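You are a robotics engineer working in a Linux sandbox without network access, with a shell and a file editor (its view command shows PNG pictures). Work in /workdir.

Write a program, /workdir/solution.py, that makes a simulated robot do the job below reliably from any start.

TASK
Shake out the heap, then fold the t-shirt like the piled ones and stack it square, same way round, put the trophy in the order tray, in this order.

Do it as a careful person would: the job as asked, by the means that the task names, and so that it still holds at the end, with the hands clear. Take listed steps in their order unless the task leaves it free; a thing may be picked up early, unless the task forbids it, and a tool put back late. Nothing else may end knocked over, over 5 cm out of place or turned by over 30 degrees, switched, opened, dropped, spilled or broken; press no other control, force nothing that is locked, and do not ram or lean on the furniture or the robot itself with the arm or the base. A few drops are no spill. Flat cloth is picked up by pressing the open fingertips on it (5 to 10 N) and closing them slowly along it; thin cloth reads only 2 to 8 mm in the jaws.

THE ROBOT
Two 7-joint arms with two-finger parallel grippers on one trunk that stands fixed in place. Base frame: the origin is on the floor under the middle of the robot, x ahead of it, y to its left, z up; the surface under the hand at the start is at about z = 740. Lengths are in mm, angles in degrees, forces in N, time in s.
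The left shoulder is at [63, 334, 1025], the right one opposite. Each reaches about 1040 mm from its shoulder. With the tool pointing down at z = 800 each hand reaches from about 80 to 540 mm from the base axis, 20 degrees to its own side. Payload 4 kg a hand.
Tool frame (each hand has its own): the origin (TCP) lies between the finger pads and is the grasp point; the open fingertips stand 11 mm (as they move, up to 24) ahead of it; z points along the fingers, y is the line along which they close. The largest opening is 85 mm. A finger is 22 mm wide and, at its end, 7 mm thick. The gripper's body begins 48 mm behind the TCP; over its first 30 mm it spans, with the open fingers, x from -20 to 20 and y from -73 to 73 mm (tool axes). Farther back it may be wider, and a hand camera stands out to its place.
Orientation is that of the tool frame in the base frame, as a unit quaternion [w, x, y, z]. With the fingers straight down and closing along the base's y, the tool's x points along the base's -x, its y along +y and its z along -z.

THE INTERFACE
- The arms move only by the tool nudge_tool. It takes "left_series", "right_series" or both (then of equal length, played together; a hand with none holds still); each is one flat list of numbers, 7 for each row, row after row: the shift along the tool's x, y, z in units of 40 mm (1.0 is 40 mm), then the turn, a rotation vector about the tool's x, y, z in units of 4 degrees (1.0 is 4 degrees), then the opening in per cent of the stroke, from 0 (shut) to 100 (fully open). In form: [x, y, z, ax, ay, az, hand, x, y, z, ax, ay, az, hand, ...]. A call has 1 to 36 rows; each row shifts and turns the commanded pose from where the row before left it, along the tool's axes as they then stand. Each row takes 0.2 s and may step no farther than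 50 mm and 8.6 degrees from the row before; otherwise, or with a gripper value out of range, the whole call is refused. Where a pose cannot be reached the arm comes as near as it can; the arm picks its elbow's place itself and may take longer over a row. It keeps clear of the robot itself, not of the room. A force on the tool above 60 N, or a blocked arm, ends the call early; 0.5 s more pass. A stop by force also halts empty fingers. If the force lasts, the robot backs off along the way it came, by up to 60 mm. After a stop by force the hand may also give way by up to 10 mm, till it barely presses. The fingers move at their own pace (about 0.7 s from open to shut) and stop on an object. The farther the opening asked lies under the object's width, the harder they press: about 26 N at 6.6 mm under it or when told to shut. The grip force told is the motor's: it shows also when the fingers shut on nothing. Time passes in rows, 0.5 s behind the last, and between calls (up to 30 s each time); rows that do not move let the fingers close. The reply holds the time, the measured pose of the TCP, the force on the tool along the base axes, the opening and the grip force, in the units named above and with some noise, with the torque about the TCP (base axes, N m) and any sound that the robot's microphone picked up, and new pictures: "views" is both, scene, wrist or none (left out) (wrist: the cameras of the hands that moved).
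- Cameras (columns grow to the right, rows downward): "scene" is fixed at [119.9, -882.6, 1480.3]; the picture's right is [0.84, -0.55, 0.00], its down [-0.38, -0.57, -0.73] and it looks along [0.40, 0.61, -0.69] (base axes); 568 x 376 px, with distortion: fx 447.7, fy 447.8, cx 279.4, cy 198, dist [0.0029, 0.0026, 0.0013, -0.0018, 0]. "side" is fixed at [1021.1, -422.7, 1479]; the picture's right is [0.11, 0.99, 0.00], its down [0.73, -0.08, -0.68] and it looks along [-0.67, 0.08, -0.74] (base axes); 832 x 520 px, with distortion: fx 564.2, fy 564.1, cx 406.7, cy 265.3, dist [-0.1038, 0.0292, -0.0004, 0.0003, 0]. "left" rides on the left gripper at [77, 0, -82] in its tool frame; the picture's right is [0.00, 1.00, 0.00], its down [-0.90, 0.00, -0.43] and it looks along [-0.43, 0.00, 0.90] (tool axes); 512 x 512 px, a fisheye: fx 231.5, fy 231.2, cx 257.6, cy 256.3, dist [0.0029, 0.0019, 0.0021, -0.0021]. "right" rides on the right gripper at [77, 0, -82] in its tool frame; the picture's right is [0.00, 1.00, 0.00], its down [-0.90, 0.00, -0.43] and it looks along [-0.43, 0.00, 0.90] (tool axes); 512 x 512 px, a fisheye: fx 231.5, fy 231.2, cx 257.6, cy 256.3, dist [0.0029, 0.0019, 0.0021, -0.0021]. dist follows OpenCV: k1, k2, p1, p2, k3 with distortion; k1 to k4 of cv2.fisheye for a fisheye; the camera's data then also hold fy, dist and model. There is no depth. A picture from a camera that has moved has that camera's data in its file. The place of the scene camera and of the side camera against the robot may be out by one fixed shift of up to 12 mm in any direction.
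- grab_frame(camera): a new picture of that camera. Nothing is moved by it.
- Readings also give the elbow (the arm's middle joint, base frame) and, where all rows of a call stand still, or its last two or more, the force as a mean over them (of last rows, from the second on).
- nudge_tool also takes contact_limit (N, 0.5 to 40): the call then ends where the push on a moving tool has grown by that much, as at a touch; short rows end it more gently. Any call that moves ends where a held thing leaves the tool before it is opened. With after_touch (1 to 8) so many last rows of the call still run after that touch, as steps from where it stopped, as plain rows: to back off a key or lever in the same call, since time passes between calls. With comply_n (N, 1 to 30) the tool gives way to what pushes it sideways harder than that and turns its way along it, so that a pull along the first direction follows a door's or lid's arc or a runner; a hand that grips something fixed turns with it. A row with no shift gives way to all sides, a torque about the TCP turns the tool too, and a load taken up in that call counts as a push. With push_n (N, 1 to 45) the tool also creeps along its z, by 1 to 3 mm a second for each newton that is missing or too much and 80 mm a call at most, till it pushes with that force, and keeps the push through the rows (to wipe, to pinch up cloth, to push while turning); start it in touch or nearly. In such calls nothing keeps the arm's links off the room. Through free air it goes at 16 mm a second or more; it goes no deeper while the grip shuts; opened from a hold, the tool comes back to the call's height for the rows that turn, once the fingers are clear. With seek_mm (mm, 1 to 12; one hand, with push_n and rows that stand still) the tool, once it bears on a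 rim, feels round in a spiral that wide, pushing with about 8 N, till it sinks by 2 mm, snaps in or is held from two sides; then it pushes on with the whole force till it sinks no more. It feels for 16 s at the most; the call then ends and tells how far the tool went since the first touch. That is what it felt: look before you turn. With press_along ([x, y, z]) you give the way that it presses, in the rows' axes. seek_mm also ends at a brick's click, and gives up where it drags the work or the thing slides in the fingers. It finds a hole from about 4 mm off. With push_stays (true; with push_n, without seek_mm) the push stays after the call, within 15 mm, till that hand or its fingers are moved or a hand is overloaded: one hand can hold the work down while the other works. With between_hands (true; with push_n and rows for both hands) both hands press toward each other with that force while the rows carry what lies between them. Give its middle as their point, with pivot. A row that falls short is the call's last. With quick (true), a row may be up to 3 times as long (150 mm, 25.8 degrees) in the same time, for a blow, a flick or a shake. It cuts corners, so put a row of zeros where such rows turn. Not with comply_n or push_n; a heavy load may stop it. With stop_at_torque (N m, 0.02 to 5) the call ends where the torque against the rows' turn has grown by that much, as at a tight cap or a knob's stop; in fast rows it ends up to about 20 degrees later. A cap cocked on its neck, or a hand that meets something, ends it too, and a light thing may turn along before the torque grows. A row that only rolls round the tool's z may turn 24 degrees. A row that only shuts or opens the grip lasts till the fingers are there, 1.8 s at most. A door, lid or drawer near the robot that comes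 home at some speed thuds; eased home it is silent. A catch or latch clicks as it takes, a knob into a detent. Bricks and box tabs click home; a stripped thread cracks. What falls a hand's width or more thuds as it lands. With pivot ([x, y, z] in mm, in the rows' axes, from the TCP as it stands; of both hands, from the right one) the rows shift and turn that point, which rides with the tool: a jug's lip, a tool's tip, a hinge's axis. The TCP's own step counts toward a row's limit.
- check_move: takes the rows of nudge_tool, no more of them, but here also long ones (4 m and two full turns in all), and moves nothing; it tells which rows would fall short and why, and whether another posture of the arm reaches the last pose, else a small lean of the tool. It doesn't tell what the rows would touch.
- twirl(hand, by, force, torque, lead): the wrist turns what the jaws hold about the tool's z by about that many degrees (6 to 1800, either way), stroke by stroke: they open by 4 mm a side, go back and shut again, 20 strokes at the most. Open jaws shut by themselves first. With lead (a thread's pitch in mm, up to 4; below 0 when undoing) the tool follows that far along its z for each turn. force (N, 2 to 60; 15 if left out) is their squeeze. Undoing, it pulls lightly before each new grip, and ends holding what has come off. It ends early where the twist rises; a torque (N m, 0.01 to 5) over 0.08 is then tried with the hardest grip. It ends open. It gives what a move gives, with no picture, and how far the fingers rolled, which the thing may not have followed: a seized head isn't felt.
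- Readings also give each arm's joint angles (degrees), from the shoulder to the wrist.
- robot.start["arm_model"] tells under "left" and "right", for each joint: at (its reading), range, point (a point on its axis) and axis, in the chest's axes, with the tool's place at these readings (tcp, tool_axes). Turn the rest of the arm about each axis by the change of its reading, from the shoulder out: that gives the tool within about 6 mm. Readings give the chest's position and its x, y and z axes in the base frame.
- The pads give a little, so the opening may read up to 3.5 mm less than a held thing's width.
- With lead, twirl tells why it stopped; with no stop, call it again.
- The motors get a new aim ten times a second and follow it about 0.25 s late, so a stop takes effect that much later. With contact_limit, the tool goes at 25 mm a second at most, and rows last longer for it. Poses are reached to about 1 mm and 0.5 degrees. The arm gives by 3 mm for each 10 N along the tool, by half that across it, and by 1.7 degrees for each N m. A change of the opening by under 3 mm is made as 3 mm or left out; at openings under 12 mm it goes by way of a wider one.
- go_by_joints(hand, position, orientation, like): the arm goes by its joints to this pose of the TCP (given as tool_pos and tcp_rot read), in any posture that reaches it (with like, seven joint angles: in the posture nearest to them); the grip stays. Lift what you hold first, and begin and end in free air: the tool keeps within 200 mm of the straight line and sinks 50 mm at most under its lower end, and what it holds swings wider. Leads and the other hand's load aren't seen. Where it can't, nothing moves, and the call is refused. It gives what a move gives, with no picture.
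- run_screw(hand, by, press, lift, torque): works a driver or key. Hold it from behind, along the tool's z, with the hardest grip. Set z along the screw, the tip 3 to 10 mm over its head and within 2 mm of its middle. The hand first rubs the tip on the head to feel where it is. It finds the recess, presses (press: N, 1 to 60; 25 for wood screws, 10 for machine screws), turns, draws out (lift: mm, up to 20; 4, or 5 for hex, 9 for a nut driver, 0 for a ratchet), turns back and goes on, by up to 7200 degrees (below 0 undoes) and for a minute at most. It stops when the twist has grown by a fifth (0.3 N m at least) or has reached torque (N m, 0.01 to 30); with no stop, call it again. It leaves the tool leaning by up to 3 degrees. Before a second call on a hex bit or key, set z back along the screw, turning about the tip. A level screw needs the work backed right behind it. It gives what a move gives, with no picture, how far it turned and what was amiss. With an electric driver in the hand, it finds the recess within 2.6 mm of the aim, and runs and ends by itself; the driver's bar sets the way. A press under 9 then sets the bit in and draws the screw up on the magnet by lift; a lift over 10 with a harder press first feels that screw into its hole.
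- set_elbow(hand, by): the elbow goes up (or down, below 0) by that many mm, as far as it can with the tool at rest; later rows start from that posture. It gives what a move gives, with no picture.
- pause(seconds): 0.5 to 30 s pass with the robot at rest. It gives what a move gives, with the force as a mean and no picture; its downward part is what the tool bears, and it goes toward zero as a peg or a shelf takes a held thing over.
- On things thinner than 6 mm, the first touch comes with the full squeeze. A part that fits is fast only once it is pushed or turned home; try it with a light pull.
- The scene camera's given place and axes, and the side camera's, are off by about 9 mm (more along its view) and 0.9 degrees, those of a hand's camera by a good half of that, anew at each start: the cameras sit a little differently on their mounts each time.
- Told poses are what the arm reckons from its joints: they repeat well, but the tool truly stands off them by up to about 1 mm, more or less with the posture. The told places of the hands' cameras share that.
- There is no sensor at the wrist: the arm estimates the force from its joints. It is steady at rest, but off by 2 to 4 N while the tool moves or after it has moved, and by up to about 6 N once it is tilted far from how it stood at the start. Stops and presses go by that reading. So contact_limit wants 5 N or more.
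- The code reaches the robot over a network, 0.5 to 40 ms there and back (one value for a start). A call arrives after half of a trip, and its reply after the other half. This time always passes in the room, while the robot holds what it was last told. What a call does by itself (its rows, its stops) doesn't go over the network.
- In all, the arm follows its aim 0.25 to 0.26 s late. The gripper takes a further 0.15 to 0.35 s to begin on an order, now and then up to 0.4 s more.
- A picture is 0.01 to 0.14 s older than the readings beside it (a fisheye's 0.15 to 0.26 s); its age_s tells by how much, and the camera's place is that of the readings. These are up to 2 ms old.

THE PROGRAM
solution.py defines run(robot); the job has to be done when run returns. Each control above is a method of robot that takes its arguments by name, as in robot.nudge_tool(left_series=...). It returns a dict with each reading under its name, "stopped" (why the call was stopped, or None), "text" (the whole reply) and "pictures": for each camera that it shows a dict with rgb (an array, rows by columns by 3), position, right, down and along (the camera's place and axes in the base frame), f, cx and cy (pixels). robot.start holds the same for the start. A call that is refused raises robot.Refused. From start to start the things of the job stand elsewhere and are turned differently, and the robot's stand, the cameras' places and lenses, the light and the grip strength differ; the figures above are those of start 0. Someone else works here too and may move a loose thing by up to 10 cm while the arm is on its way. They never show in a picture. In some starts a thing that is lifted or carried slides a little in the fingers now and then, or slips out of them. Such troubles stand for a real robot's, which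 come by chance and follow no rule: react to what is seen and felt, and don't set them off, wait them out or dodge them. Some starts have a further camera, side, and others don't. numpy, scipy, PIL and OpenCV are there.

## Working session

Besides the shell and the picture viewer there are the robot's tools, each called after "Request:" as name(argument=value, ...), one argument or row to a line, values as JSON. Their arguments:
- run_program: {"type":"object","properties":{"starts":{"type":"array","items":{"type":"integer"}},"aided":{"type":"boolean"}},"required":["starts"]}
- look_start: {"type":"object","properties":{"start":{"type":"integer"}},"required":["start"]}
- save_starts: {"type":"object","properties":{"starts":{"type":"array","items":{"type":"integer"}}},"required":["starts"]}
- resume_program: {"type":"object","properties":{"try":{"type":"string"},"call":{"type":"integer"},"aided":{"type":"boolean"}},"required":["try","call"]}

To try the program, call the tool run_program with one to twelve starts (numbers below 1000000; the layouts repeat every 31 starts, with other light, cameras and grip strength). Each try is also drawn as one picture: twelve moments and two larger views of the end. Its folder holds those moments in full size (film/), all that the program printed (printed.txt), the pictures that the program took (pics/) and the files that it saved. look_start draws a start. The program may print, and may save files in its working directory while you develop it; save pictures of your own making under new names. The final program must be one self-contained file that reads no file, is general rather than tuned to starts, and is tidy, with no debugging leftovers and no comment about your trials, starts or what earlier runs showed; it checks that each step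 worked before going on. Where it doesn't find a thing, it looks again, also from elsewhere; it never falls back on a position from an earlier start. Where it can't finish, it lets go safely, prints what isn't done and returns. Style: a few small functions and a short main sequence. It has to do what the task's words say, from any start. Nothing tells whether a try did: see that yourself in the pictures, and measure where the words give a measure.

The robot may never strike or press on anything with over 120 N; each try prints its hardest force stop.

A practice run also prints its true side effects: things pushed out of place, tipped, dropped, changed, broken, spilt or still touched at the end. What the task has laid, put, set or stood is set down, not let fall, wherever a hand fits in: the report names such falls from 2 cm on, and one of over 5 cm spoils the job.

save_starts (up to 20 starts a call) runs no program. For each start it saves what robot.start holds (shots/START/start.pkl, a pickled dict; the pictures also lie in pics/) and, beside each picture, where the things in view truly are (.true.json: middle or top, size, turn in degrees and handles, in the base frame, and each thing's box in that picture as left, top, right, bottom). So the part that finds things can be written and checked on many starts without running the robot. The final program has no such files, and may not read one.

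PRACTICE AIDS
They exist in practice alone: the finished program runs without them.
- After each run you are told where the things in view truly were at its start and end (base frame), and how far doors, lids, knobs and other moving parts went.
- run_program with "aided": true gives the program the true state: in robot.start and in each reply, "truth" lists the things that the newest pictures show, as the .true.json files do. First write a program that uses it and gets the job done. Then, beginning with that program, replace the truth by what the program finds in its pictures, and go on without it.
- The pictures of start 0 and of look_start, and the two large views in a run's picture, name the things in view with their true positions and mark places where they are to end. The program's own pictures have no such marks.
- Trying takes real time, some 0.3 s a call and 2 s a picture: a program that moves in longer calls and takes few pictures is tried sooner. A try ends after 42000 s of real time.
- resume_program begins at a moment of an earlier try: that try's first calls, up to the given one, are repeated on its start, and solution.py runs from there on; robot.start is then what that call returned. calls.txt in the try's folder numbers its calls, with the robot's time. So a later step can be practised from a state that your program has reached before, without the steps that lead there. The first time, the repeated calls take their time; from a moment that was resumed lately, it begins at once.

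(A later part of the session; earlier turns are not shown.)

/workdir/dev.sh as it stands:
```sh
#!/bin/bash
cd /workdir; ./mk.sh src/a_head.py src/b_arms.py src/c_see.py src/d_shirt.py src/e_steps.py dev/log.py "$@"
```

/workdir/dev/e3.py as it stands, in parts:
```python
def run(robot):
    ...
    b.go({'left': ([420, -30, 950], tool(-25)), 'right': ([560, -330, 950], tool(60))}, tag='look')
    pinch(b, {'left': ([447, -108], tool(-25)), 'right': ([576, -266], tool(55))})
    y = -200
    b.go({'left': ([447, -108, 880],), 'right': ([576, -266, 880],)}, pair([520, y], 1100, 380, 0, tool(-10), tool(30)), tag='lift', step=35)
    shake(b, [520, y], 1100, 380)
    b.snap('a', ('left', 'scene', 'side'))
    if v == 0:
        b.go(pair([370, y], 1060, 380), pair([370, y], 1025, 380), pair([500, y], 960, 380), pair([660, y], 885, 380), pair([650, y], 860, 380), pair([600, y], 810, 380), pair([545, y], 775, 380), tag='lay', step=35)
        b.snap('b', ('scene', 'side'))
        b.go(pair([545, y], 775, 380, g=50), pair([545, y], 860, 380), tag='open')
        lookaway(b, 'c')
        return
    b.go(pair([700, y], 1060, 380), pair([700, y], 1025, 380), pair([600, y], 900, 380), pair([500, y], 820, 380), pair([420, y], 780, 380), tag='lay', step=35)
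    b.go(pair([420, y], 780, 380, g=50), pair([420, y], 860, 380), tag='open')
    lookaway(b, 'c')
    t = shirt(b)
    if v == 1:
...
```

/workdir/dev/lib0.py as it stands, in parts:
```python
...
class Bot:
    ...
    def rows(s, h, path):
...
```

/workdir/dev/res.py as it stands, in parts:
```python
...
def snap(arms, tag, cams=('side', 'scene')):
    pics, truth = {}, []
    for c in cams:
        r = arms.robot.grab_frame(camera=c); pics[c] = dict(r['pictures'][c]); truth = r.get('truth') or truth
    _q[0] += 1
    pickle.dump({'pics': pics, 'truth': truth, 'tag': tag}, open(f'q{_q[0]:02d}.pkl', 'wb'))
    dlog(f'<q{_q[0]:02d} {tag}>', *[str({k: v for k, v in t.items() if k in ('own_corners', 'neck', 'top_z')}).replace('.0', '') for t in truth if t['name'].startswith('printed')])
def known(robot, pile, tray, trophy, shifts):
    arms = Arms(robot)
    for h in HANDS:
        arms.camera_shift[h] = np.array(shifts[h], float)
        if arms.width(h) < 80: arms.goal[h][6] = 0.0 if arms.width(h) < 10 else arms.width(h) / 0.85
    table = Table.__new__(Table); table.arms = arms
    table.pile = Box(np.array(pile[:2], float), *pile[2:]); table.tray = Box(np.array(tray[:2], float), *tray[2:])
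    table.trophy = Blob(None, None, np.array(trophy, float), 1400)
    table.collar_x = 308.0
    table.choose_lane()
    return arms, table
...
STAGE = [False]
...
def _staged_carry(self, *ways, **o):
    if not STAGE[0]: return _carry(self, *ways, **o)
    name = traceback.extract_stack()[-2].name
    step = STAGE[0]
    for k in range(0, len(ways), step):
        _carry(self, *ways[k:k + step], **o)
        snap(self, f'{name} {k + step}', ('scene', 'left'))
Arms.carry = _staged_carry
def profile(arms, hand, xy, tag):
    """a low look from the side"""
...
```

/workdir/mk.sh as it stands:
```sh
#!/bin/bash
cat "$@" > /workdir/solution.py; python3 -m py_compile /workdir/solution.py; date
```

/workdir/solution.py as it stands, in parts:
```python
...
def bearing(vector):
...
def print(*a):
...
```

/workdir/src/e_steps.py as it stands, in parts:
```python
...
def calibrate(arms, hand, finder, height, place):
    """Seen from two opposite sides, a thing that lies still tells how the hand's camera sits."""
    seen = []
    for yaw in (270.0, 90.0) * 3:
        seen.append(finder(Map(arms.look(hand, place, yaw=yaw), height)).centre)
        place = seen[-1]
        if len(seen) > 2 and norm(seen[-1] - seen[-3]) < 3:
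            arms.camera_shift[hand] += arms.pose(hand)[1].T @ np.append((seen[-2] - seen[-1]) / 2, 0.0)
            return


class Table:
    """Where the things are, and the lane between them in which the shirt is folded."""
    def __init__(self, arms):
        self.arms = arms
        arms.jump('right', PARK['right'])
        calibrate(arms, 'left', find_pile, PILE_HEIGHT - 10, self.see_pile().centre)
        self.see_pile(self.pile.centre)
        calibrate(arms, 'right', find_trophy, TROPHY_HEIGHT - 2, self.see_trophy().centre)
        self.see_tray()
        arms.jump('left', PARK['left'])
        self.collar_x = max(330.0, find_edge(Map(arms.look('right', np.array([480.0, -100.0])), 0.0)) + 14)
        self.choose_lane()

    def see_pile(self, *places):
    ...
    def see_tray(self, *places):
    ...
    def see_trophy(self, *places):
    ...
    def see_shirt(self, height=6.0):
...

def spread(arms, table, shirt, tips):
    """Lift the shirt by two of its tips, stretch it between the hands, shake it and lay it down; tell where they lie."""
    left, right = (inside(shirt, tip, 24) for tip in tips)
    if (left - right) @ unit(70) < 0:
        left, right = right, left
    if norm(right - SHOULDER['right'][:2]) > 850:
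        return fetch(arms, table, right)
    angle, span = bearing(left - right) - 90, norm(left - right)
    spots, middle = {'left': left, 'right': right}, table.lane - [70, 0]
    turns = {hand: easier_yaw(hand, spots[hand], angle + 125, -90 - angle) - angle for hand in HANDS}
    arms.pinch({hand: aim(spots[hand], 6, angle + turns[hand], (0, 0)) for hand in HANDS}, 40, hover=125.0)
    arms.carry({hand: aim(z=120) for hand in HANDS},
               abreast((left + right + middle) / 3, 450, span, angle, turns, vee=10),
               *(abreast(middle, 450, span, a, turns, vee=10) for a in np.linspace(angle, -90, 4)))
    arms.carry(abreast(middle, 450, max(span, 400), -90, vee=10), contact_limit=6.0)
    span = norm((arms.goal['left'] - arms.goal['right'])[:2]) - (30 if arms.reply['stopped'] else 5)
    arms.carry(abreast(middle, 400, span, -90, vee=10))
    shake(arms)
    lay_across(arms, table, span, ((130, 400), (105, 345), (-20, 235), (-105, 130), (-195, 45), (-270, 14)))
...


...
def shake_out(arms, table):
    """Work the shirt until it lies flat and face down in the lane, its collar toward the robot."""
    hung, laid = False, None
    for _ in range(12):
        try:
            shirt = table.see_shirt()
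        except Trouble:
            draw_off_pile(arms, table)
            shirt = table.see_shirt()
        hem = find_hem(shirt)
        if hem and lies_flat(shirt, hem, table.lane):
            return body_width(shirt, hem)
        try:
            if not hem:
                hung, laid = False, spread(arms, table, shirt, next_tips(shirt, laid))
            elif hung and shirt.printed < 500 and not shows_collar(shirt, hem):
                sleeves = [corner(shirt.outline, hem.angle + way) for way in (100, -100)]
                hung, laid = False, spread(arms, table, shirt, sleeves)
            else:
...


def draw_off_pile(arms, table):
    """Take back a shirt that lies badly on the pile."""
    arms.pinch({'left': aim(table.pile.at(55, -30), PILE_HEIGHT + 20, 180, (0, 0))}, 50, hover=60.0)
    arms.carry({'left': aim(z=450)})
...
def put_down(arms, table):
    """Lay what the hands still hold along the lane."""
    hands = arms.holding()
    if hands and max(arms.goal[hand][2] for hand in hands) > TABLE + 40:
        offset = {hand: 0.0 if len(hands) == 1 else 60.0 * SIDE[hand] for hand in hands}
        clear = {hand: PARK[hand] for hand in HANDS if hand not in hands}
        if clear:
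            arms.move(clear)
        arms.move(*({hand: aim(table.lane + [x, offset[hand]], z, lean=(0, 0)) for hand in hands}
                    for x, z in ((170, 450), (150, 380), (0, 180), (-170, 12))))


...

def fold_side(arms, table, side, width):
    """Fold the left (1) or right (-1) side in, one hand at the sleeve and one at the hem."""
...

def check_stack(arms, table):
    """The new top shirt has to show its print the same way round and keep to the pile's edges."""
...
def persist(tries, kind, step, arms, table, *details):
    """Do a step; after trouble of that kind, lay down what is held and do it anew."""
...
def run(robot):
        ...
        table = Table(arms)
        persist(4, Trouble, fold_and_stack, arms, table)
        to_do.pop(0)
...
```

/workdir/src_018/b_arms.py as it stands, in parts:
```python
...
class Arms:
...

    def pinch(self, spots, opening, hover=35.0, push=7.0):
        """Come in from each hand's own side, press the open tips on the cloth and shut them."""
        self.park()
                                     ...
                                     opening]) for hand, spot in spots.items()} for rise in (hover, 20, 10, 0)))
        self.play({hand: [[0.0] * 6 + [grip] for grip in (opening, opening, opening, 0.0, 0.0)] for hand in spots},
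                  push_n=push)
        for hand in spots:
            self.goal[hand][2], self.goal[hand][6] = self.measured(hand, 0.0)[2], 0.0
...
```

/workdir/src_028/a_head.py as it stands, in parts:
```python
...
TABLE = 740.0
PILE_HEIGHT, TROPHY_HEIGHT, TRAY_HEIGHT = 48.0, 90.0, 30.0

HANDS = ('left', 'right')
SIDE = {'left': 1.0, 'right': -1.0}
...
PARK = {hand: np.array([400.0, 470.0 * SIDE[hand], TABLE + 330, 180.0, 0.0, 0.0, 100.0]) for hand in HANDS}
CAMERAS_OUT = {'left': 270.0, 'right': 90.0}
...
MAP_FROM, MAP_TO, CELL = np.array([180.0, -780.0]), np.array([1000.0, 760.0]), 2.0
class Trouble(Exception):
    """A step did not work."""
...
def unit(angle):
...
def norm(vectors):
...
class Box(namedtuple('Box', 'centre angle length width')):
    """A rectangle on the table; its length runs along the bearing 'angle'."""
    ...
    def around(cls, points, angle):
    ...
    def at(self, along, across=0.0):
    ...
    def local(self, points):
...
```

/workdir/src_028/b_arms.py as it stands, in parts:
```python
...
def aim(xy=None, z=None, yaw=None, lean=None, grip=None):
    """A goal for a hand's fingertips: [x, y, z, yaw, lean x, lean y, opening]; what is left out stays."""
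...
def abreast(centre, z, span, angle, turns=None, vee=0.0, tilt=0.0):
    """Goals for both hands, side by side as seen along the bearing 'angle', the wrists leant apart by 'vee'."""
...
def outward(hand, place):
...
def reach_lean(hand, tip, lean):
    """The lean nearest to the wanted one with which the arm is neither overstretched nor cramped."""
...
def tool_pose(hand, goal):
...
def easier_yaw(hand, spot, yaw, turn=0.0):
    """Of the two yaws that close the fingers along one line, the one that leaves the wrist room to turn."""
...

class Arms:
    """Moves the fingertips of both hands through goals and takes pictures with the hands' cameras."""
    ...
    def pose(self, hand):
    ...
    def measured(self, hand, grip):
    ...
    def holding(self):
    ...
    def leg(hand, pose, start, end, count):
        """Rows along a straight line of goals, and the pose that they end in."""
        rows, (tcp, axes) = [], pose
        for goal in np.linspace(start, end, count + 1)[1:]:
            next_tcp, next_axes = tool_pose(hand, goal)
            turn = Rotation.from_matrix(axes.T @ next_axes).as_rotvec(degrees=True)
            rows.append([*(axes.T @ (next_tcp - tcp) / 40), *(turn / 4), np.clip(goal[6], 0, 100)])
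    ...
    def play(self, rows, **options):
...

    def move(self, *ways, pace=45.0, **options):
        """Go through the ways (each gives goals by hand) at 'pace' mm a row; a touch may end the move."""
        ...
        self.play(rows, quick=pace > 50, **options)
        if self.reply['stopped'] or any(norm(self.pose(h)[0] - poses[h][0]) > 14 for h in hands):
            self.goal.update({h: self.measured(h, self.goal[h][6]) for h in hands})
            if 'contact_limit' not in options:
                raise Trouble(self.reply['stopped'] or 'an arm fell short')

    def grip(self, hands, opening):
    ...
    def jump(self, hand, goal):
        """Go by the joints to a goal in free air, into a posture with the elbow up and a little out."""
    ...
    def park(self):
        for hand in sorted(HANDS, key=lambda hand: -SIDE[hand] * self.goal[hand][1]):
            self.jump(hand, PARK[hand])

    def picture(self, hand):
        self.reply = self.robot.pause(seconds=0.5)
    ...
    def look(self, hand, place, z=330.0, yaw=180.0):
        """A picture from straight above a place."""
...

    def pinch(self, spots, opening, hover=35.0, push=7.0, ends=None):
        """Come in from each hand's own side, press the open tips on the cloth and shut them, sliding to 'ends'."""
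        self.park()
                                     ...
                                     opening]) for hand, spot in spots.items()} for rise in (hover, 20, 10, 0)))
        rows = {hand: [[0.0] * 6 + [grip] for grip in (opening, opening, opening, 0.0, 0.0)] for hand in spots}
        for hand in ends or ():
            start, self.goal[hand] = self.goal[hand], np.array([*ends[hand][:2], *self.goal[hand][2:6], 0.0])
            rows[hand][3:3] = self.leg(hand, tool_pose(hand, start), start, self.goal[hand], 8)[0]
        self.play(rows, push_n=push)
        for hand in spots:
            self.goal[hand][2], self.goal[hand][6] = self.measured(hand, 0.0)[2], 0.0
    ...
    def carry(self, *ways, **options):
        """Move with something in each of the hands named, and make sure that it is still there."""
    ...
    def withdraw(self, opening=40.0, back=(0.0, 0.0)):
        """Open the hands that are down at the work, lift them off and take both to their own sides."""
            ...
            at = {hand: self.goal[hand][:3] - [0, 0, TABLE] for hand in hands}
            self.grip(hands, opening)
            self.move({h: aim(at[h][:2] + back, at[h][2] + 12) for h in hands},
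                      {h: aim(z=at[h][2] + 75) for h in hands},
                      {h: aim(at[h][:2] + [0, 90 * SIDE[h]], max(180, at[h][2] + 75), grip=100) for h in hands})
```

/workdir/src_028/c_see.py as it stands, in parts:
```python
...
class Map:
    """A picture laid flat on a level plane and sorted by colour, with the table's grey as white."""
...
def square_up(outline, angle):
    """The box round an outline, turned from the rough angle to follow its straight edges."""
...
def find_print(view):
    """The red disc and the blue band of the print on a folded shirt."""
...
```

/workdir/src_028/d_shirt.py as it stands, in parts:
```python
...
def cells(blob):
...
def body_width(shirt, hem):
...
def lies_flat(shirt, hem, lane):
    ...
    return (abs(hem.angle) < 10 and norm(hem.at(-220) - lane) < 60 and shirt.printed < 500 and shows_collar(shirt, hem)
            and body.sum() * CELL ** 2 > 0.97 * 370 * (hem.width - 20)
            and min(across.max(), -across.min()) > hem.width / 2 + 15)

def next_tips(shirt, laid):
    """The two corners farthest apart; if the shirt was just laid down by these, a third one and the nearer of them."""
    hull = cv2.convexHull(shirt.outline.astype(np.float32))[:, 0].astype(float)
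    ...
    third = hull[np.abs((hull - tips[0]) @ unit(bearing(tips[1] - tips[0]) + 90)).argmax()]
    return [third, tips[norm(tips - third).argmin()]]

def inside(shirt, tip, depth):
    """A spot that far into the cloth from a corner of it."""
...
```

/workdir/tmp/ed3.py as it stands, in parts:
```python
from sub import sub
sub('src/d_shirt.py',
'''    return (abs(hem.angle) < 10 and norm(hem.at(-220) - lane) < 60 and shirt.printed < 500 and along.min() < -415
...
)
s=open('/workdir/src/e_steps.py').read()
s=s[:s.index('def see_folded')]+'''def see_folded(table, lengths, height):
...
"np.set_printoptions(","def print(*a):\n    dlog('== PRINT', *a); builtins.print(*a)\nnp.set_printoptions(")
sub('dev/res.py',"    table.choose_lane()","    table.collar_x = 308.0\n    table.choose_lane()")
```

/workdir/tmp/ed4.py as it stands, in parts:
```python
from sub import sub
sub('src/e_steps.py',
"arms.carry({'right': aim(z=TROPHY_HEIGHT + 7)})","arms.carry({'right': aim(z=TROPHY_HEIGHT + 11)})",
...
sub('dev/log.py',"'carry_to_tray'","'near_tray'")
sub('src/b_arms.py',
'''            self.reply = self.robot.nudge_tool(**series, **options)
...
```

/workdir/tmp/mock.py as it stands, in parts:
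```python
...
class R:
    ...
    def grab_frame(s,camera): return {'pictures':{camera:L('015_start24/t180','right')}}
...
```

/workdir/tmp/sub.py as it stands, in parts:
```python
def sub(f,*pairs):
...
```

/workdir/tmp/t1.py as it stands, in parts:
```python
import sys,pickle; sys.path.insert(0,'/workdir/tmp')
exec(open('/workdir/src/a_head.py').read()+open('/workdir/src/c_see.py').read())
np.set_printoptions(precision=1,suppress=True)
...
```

```bash
cd /workdir/tmp; cat > ed1.py <<'E'
from sub import sub
sub('src/a_head.py', "PILE_HEIGHT, TROPHY_HEIGHT, TRAY_HEIGHT = 48.0, 90.0, 30.0\n", "PILE_HEIGHT, TROPHY_HEIGHT, TRAY_HEIGHT = 48.0, 90.0, 30.0\nTAPER = 3.0\n")
sub('src/b_arms.py',
'''        rows, (tcp, axes) = [], pose
        for goal in np.linspace(start, end, count + 1)[1:]:
            next_tcp, next_axes = tool_pose(hand, goal)
''','''        rows, (tcp, axes), (meant_tcp, meant_axes) = [], pose, tool_pose(hand, start)
        slip, twist = tcp - meant_tcp, Rotation.from_matrix(meant_axes.T @ axes).as_rotvec()
        for rest in np.linspace(1, 0, count + 1)[1:]:
            next_tcp, next_axes = tool_pose(hand, end + rest * (start - end))
            next_tcp, next_axes = next_tcp + rest * slip, next_axes @ Rotation.from_rotvec(rest * twist).as_matrix()
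''',
"def move(self, *ways, pace=45.0, **options):", "def move(self, *ways, pace=45.0, slack=14.0, **options):",
'''        if self.reply['stopped'] or any(norm(self.pose(h)[0] - poses[h][0]) > 14 for h in hands):
            self.goal.update({h: self.measured(h, self.goal[h][6]) for h in hands})
            if 'contact_limit' not in options:
''','''        short = np.inf if self.reply['stopped'] else max(norm(self.pose(h)[0] - poses[h][0]) for h in hands)
        if short > 14:
            self.goal.update({h: self.measured(h, self.goal[h][6]) for h in hands})
            if short > slack and 'contact_limit' not in options:
''',
"def pinch(self, spots, opening, hover=35.0, push=7.0, ends=None):", "def pinch(self, spots, opening, hover=35.0, push=7.0):",
"press the open tips on the cloth and shut them, sliding to 'ends'.", "press the open tips on the cloth and shut them.",
'''        rows = {hand: [[0.0] * 6 + [grip] for grip in (opening, opening, opening, 0.0, 0.0)] for hand in spots}
        for hand in ends or ():
            start, self.goal[hand] = self.goal[hand], np.array([*ends[hand][:2], *self.goal[hand][2:6], 0.0])
            rows[hand][3:3] = self.leg(hand, tool_pose(hand, start), start, self.goal[hand], 8)[0]
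        self.play(rows, push_n=push)
''','''        self.play({hand: [[0.0] * 6 + [grip] for grip in (opening, opening, opening, 0.0, 0.0)] for hand in spots},
                  push_n=push)
''',
'''                      {h: aim(at[h][:2] + [0, 90 * SIDE[h]], max(180, at[h][2] + 75), grip=100) for h in hands})
''','''                      {h: aim(at[h][:2] + [0, 90 * SIDE[h]], max(180, at[h][2] + 75)) for h in hands}, slack=80.0)
''',
'''            self.jump(hand, PARK[hand])

''','''            self.jump(hand, PARK[hand])

''')
sub('src/d_shirt.py',
"            and body.sum() * CELL ** 2 > 0.97 * 370 * (hem.width - 20)\n", "            and body.sum() * CELL ** 2 > 0.97 * 370 * (hem.width - 20) and body_width(shirt, hem) > 308\n",
"    return [third, tips[norm(tips - third).argmin()]]", "    nearer, farther = tips[norm(tips - third).argsort()]\n    return [third, nearer if norm(nearer - third) > 260 else farther]",
"a third one and the nearer of them.", "a third one and one of them.")
sub('src/e_steps.py',
'''    """Seen from two opposite sides, a thing that lies still tells how the hand's camera sits."""
    seen = []
    for yaw in (270.0, 90.0) * 3:
        seen.append(finder(Map(arms.look(hand, place, yaw=yaw), height)).centre)
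        place = seen[-1]
        if len(seen) > 2 and norm(seen[-1] - seen[-3]) < 3:
            arms.camera_shift[hand] += arms.pose(hand)[1].T @ np.append((seen[-2] - seen[-1]) / 2, 0.0)
            return
''','''    """Seen from three places and two opposite sides, a thing that lies still tells how the hand's camera sits."""
    for _ in range(3):
        views = [Map(arms.look(hand, place + [ahead, 0], yaw=yaw), height) for ahead, yaw in ((75, 270), (0, 90), (-75, 270))]
        far, turned, place = (finder(view).centre for view in views)
        eye = views[2].camera['position']
        creep = (far - place) / (views[0].camera['position'][0] - eye[0])
        shift = np.append((turned - (far + place) / 2) / 2, (eye[2] - TABLE - height) * creep[0] / (1 - creep[0]))
        if abs(creep[0]) < 0.09 and abs(creep[1]) < 0.04 and norm(shift[:2]) < 22:
            arms.camera_shift[hand] += arms.pose(hand)[1].T @ shift
            return
''',
'''        calibrate(arms, 'left', find_pile, PILE_HEIGHT - 10, self.see_pile().centre)
        self.see_pile(self.pile.centre)
        calibrate(arms, 'right', find_trophy, TROPHY_HEIGHT - 2, self.see_trophy().centre)
        self.see_tray()
        arms.jump('left', PARK['left'])
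''','''        calibrate(arms, 'left', lambda view: find_print(view)[0], PILE_HEIGHT, self.see_pile().centre)
        self.see_pile(self.pile.centre)
        arms.jump('left', PARK['left'])
        calibrate(arms, 'right', find_tray, TRAY_HEIGHT - 2, self.see_tray().centre)
        self.see_tray(self.tray.centre)
        self.see_trophy()
''',
'''def spread(arms, table, shirt, tips):''','''def spread(arms, table, shirt, tips, depth):''',
"inside(shirt, tip, 24) for", "inside(shirt, tip, depth) for",
'''    turns = {hand: easier_yaw(hand, spots[hand], angle + 125, -90 - angle) - angle for hand in HANDS}
    arms.pinch({hand: aim(spots[hand], 6,''','''    turns = {hand: easier_yaw(hand, spots[hand], level_yaw(hand, spots[hand], angle + 125), -90 - angle) - angle
             for hand in HANDS}
    arms.pinch({hand: aim(spots[hand], 6,''',
'''    hung, laid = False, None
    for _ in range(12):''','''    hung, laid, failures = False, None, 0
    for _ in range(SHAKES):''',
'''        try:
            if not hem:
                hung, laid = False, spread(arms, table, shirt, next_tips(shirt, laid))
''','''        try:
            depth = 24 + 11 * (failures % 3)
            if not hem or failures > 1:
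                hung, laid = False, spread(arms, table, shirt, next_tips(shirt, laid), depth)
''',
"spread(arms, table, shirt, sleeves)", "spread(arms, table, shirt, sleeves, depth)",
'''        except Trouble:
            hung, laid = False, None
            put_down(arms, table)
''','''            failures = 0
        except Trouble:
            hung, laid, failures = False, None, failures + 1
            put_down(arms, table)
''',
"aim(table.pile.at(55, -30), PILE_HEIGHT + 20, 180, (0, 0))}, 50, hover=60.0)", "aim(table.pile.at(-70), PILE_HEIGHT + 30, 180, (0, 0))}, 60, hover=60.0)",
'''    """Lay what the hands still hold along the lane."""
    hands = arms.holding()
    if hands and max(arms.goal[hand][2] for hand in hands) > TABLE + 40:
        offset = {hand: 0.0 if len(hands) == 1 else 60.0 * SIDE[hand] for hand in hands}
        clear = {hand: PARK[hand] for hand in HANDS if hand not in hands}
        if clear:
            arms.move(clear)
        arms.move(*({hand: aim(table.lane + [x, offset[hand]], z, lean=(0, 0)) for hand in hands}
                    for x, z in ((170, 450), (150, 380), (0, 180), (-170, 12))))
''','''    """Lay a shirt that is still held along the lane, with one hand."""
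    hand, other = HANDS if 'left' in arms.holding() else HANDS[::-1]
    if hand in arms.holding() and arms.goal[hand][2] > TABLE + 40:
        arms.grip([other], 40)
        arms.move({other: PARK[other]}, slack=80.0)
        arms.move(*({hand: aim(table.lane + [x, 0], z, lean=(0, 0))}
                    for x, z in ((170, 450), (150, 380), (0, 180), (-170, 12))), slack=80.0)
''',
"persist(4, Trouble, fold_and_stack", "persist(ROUNDS, Trouble, fold_and_stack")
sub('src/a_head.py', "TAPER = 3.0\n", "TAPER = 3.0\nSHAKES, ROUNDS = 12, 4\n")
sub('src/b_arms.py', '''class Arms:''','''def level_yaw(hand, spot, yaw):
    """That yaw, unless the hand has to lean to reach the spot: then one with which both fingertips touch together."""
    return outward(hand, spot) if norm(reach_lean(hand, np.append(spot, TABLE), np.zeros(2))) > 8 else yaw


class Arms:''')
s=open('/workdir/src/e_steps.py').read()
a,b=s.index('def fold_side('),s.index('def check_stack(')
s=s[:a]+'''def find_crease(shirt, side, width, half):
    """The line, from the collar's end on, along which a side folds in; it nears the middle toward the hem."""
    unfolded = shirt.outline[side * (shirt.outline[:, 1] - shirt.centre[1]) > 0]
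    body = Box.around(shirt.outline, square_up(unfolded, 0.0).angle)
    along, out = body.local(cells(shirt)).T * [[1], [side]]
    middle = np.percentile(out[along > body.length / 2 - 220], 99) + 2 - width / 2
    return Box(body.at(-body.length / 2, side * (middle + half)), body.angle - side * TAPER, body.length, 0.0)


def fold_side(arms, table, side, width):
    """Fold the left (1) or right (-1) side in, one hand at the sleeve and one at the hem."""
    near, far = HANDS[::-1] if side > 0 else HANDS
    shirt = table.see_shirt()
    crease = find_crease(shirt, side, width, table.pile.width / 2 - 4)
    along, out = crease.local(cells(shirt)).T * [[1], [side]]
    inward, spots, arcs, excess = -side * unit(crease.angle + 90), {}, {}, {}
    for hand, place in ((near, 100), (far, crease.length - 28)):
        edge = np.argmax(out - 0.6 * np.abs(along - place))
        start = crease.at(along[edge], side * (out[edge] - 11))
        radius = (width - table.pile.width) / 2 if hand == near else out[edge] - 19
        lean = side * np.clip(8 + 0.07 * side * start[1], 22, 42)
        spots[hand] = aim(start, 6, 180 + 90 * side, (0, lean)) if hand == near else aim(start, 6, 180, (0, 0))
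        arcs[hand] = [aim(start + radius * (1 - np.cos(t)) * inward, 10 + 3 * t + 0.7 * radius * np.sin(t))
                      for t in np.linspace(0, np.pi, 7)[1:]]
    arms.pinch(spots, 33)
    arms.carry(*({hand: arcs[hand][k] for hand in HANDS} for k in range(6)), pace=30.0)
    for hand, (start, end) in ((near, (20, 200)), (far, (crease.length - 90, crease.length))):
        view = Map(arms.picture(hand), 10.0)
        along, out = crease.local(view.xy[view.warm]).T * [[1], [side]]
        rim = out[(along > start) & (along < end) & (out > -30) & (out < 45)]
        excess[hand] = np.clip(np.percentile(rim, 95), -8, 25) if len(rim) else 0.0
    arms.carry({hand: aim(arms.goal[hand][:2] + 2 * excess[hand] * inward, 17) for hand in HANDS}, pace=15.0)
    arms.withdraw(30)


def see_folded(table, lengths, height):
    """Boxes round the folded shirt and round its far end, if its length lies between those two and it is square."""
    shirt = table.see_shirt(height)
    box, points = square_up(shirt.outline, 0.0), cells(shirt)
    if not (lengths[0] < box.length < lengths[1] and abs(box.width - table.pile.width) < 24
            and shirt.area > 0.75 * box.length * box.width):
        raise Trouble('the fold is not square')
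    return box, Box.around(points[box.local(points)[:, 0] > box.length / 2 - 40], box.angle)


def fold_across(arms, table):
    """Lay the hem on the collar."""
    strip, hem = see_folded(table, (395, 475), 12.0)
    crease = max(table.pile.length + 14 - strip.length / 2, 8)
    radius = strip.length / 2 - 16 - crease

    def over(place, z):
        return abreast(place, z, max(hem.width - 36, 90), strip.angle, CAMERAS_OUT, vee=12)

    arms.pinch(over(hem.at(4), 12), 40, push=8.0)
    arms.carry(*(over(strip.at(crease + radius * np.cos(t)), 8 + 150 * np.sin(t) + 25 * t / np.pi)
                 for t in np.radians([20, 45, 70, 95, 120, 145, 165, 178])), pace=35.0)
    arms.withdraw()


def stack(arms, table):
    """Lift the folded shirt by its fold and draw it over the pile's far edge, so that it lies down face up."""
    pile = table.see_pile(table.pile.centre)
    packet, fold = see_folded(table, (pile.length - 30, pile.length + 30), 22.0)

    def over(box, along, z):
        return abreast(box.at(along), z, max(fold.width - 44, 100), box.angle, CAMERAS_OUT, vee=12)

    edge = pile.length / 2
    arms.pinch(over(fold, 8, 28), 65, push=10.0)
    arms.carry(over(fold, -30, 110), over(fold, -110, PILE_HEIGHT + 260), over(pile, edge + 35, PILE_HEIGHT + 260), pace=35.0)
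    arms.carry(*(over(pile, along, PILE_HEIGHT + z)
                 for along, z in ((edge + 31, 140), (edge, 135), (50, 85), (-10, 45), (16 - edge, 18))), pace=25.0)
    arms.withdraw(60, back=-28 * unit(pile.angle))


'''+s[b:]
open('/workdir/src/e_steps.py','w').write(s)
E
python3 ed1.py; cd ..; grep -n "grip=100\|100.0\|\[6\]" src/*.py | cut -c1-170; grep -n "def park" -B14 -A4 src/b_arms.py | head -5; grep -n "2[01][0-9]\.[0-9] s" runs/028_start75/calls.txt; grep -E "^(<p1[5-9]|== )" runs/028_start75/log.txt | head -12
```

```text
src/a_head.py:21:PARK = {hand: np.array([400.0, 470.0 * SIDE[hand], TABLE + 330, 180.0, 0.0, 0.0, 100.0]) for hand in HANDS}
src/b_arms.py:65:        self.goal = {hand: self.measured(hand, 100.0) for hand in HANDS}
src/b_arms.py:83:        return [hand for hand in HANDS if self.goal[hand][6] < 45 and self.width(hand) > 0.85 * self.goal[hand][6] + 0.6]
src/b_arms.py:94:            rows.append([*(axes.T @ (next_tcp - tcp) / 40), *(turn / 4), np.clip(goal[6], 0, 100)])
src/b_arms.py:129:            self.goal.update({h: self.measured(h, self.goal[h][6]) for h in hands})
src/b_arms.py:136:            self.goal[hand][6] = opening
src/b_arms.py:140:        goal = np.append(goal[:6], self.goal[hand][6])
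src/b_arms.py:175:            self.goal[hand][2], self.goal[hand][6] = self.measured(hand, 0.0)[2], 0.0
src/b_arms.py:188:        hands = [hand for hand in HANDS if self.goal[hand][2] < TABLE + 170 or self.goal[hand][6] == 0]
src/e_steps.py:51:        self.collar_x = max(330.0, find_edge(Map(arms.look('right', np.array([480.0, -100.0])), 0.0)) + 14)
136-            self.goal[hand][6] = opening
137-
138-    def jump(self, hand, goal):
139-        """Go by the joints to a goal in free air, into a posture with the elbow up and a little out."""
140-        goal = np.append(goal[:6], self.goal[hand][6])
76:76 200.1 s nudge_tool
77:77 204.4 s go_by_joints
78:78 208.4 s go_by_joints
79:79 209.4 s pause
80:80 209.4 s grab_frame
81:81 210.5 s pause
82:82 210.5 s grab_frame
83:83 213.9 s go_by_joints
84:84 218.7 s go_by_joints
476:476 1201.7 s nudge_tool
477:477 1205.0 s nudge_tool
478:478 1207.4 s nudge_tool
479:479 1209.5 s nudge_tool
480:480 1214.9 s go_by_joints
481:481 1219.9 s go_by_joints
<p15 right t=113.0 real=92>
== spread
<p16 right t=167.6 real=844>
<p17 right t=169.8 real=847>
== hang_by_hem False
<p18 right t=209.4 real=1220>
== fold_side -1 329.22222222222223
<p19 right t=210.5 real=1222>
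== fold_side 1 329.22222222222223
== fold_across
== stack
== check_stack
```

```bash
cd /workdir/tmp; cat > ed2.py <<'E'
from sub import sub
sub('src/b_arms.py',
'''            self.grip(hands, opening)
''','''            apart = {h: 35 * (len(hands) - 1) * unit(bearing(2 * at[h] - sum(at.values()))) for h in hands}
            self.grip(hands, opening)
''',
'''                      {h: aim(z=at[h][2] + 75) for h in hands},
                      {h: aim(at[h][:2] + [0, 90 * SIDE[h]], max(180, at[h][2] + 75)) for h in hands}, slack=80.0)
''','''                      {h: aim(z=at[h][2] + 75) for h in hands},
                      {h: aim(at[h][:2] + apart[h] + [0, 75 * SIDE[h]], max(180, at[h][2] + 75), grip=100) for h in hands},
                      slack=80.0)
''')
sub('src/e_steps.py', "        arms.grip([other], 40)\n", "        arms.grip([other], 50)\n")
sub('dev/res.py', "table.collar_x = 308.0", "table.collar_x = 330.0",
"        r = arms.robot.grab_frame(camera=c); pics[c] = dict(r['pictures'][c]); truth = r.get('truth') or truth",
"        try: r = arms.robot.grab_frame(camera=c)\n        except Exception: continue\n        pics[c] = dict(r['pictures'][c]); truth = r.get('truth') or truth",
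"('scene', 'left'))", "('scene', 'side'))")
E
python3 ed2.py; cd ..; cat > dev/r6.py <<'E'
def _run(robot):
    arms = Arms(robot); table = Table(arms)
    width = shake_out(arms, table)
    for side in (-1, 1): persist(3, Missed, fold_side, arms, table, side, width)
    STAGE[0] = 4
    persist(3, Missed, fold_across, arms, table)
    STAGE[0] = 1
    persist(3, Missed, stack, arms, table)
    STAGE[0] = 0
    try: check_stack(arms, table)
    except Trouble: pass
    profile(arms, 'right', table.pile.centre - [0, 60], 'profile')
E
./dev.sh dev/res.py dev/r6.py; python3 -m pyflakes solution.py 2>/dev/null | head; for s in 117 131 156 41 65 67 68 70 71 73 75 76; do echo -n "$s:"; ls shots/$((s%31))/pics | grep -c side; done; ls runs/028_start75 | grep -v pkl
```

```text
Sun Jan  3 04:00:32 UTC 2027
117:3
131:3
156:3
41:3
65:3
67:3
68:3
70:3
71:3
73:3
75:3
76:3
calls.txt
film
film.png
log.txt
pics
printed.txt
solution.py
```

Request:
resume_program(
  try="028_start75",
  call=78,
  aided=true,
)

```text
start 75: the program ran to its end; ended at 339 s after 63 calls; force stops 0; side effects: none; picture: runs/030_start75/film.png
truly, at the start (base frame, mm): printed yellow t-shirt middle [507.0, -149.0, 772.0], its own corners (two of the hem, then the upper outer ends) [[586.0, -145.0, 741.0], [514.0, -154.0, 741.0], [458.0, -51.0, 741.0], [562.0, -226.0, 741.0]], the middle of its top edge [423.0, -127.0, 745.0], 20% lying open; trophy middle [416.0, -472.0, 785.0], turned -49.0 degrees; order tray top [557.0, -493.0, 744.0], turned -109.0 degrees; folded yellow t-shirt middle [448.0, 181.0, 777.0], turned -103.0 degrees; folded yellow t-shirt middle [456.0, 168.0, 756.0], turned -105.0 degrees; shirt board middle [454.0, 176.0, 743.0], turned -104.0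 degrees; order tray middle [557.0, -493.0, 755.0], turned -109.0 degrees
truly, at the end (base frame, mm): printed yellow t-shirt middle [544.0, -178.0, 745.0], its own corners (two of the hem, then the upper outer ends) [[768.0, -23.0, 749.0], [758.0, -328.0, 742.0], [458.0, -370.0, 750.0], [458.0, -17.0, 749.0]], the middle of its top edge [347.0, -178.0, 742.0], 94% lying open; trophy middle [416.0, -472.0, 785.0], turned -49.0 degrees; order tray top [557.0, -493.0, 744.0], turned -109.0 degrees; folded yellow t-shirt middle [448.0, 181.0, 777.0], turned -103.0 degrees; folded yellow t-shirt middle [456.0, 168.0, 756.0], turned -105.0 degrees; order tray middle [557.0, -493.0, 755.0], turned -109.0 degrees; shirt board middle [454.0, 176.0, 743.0], turned -104.0 degrees
```

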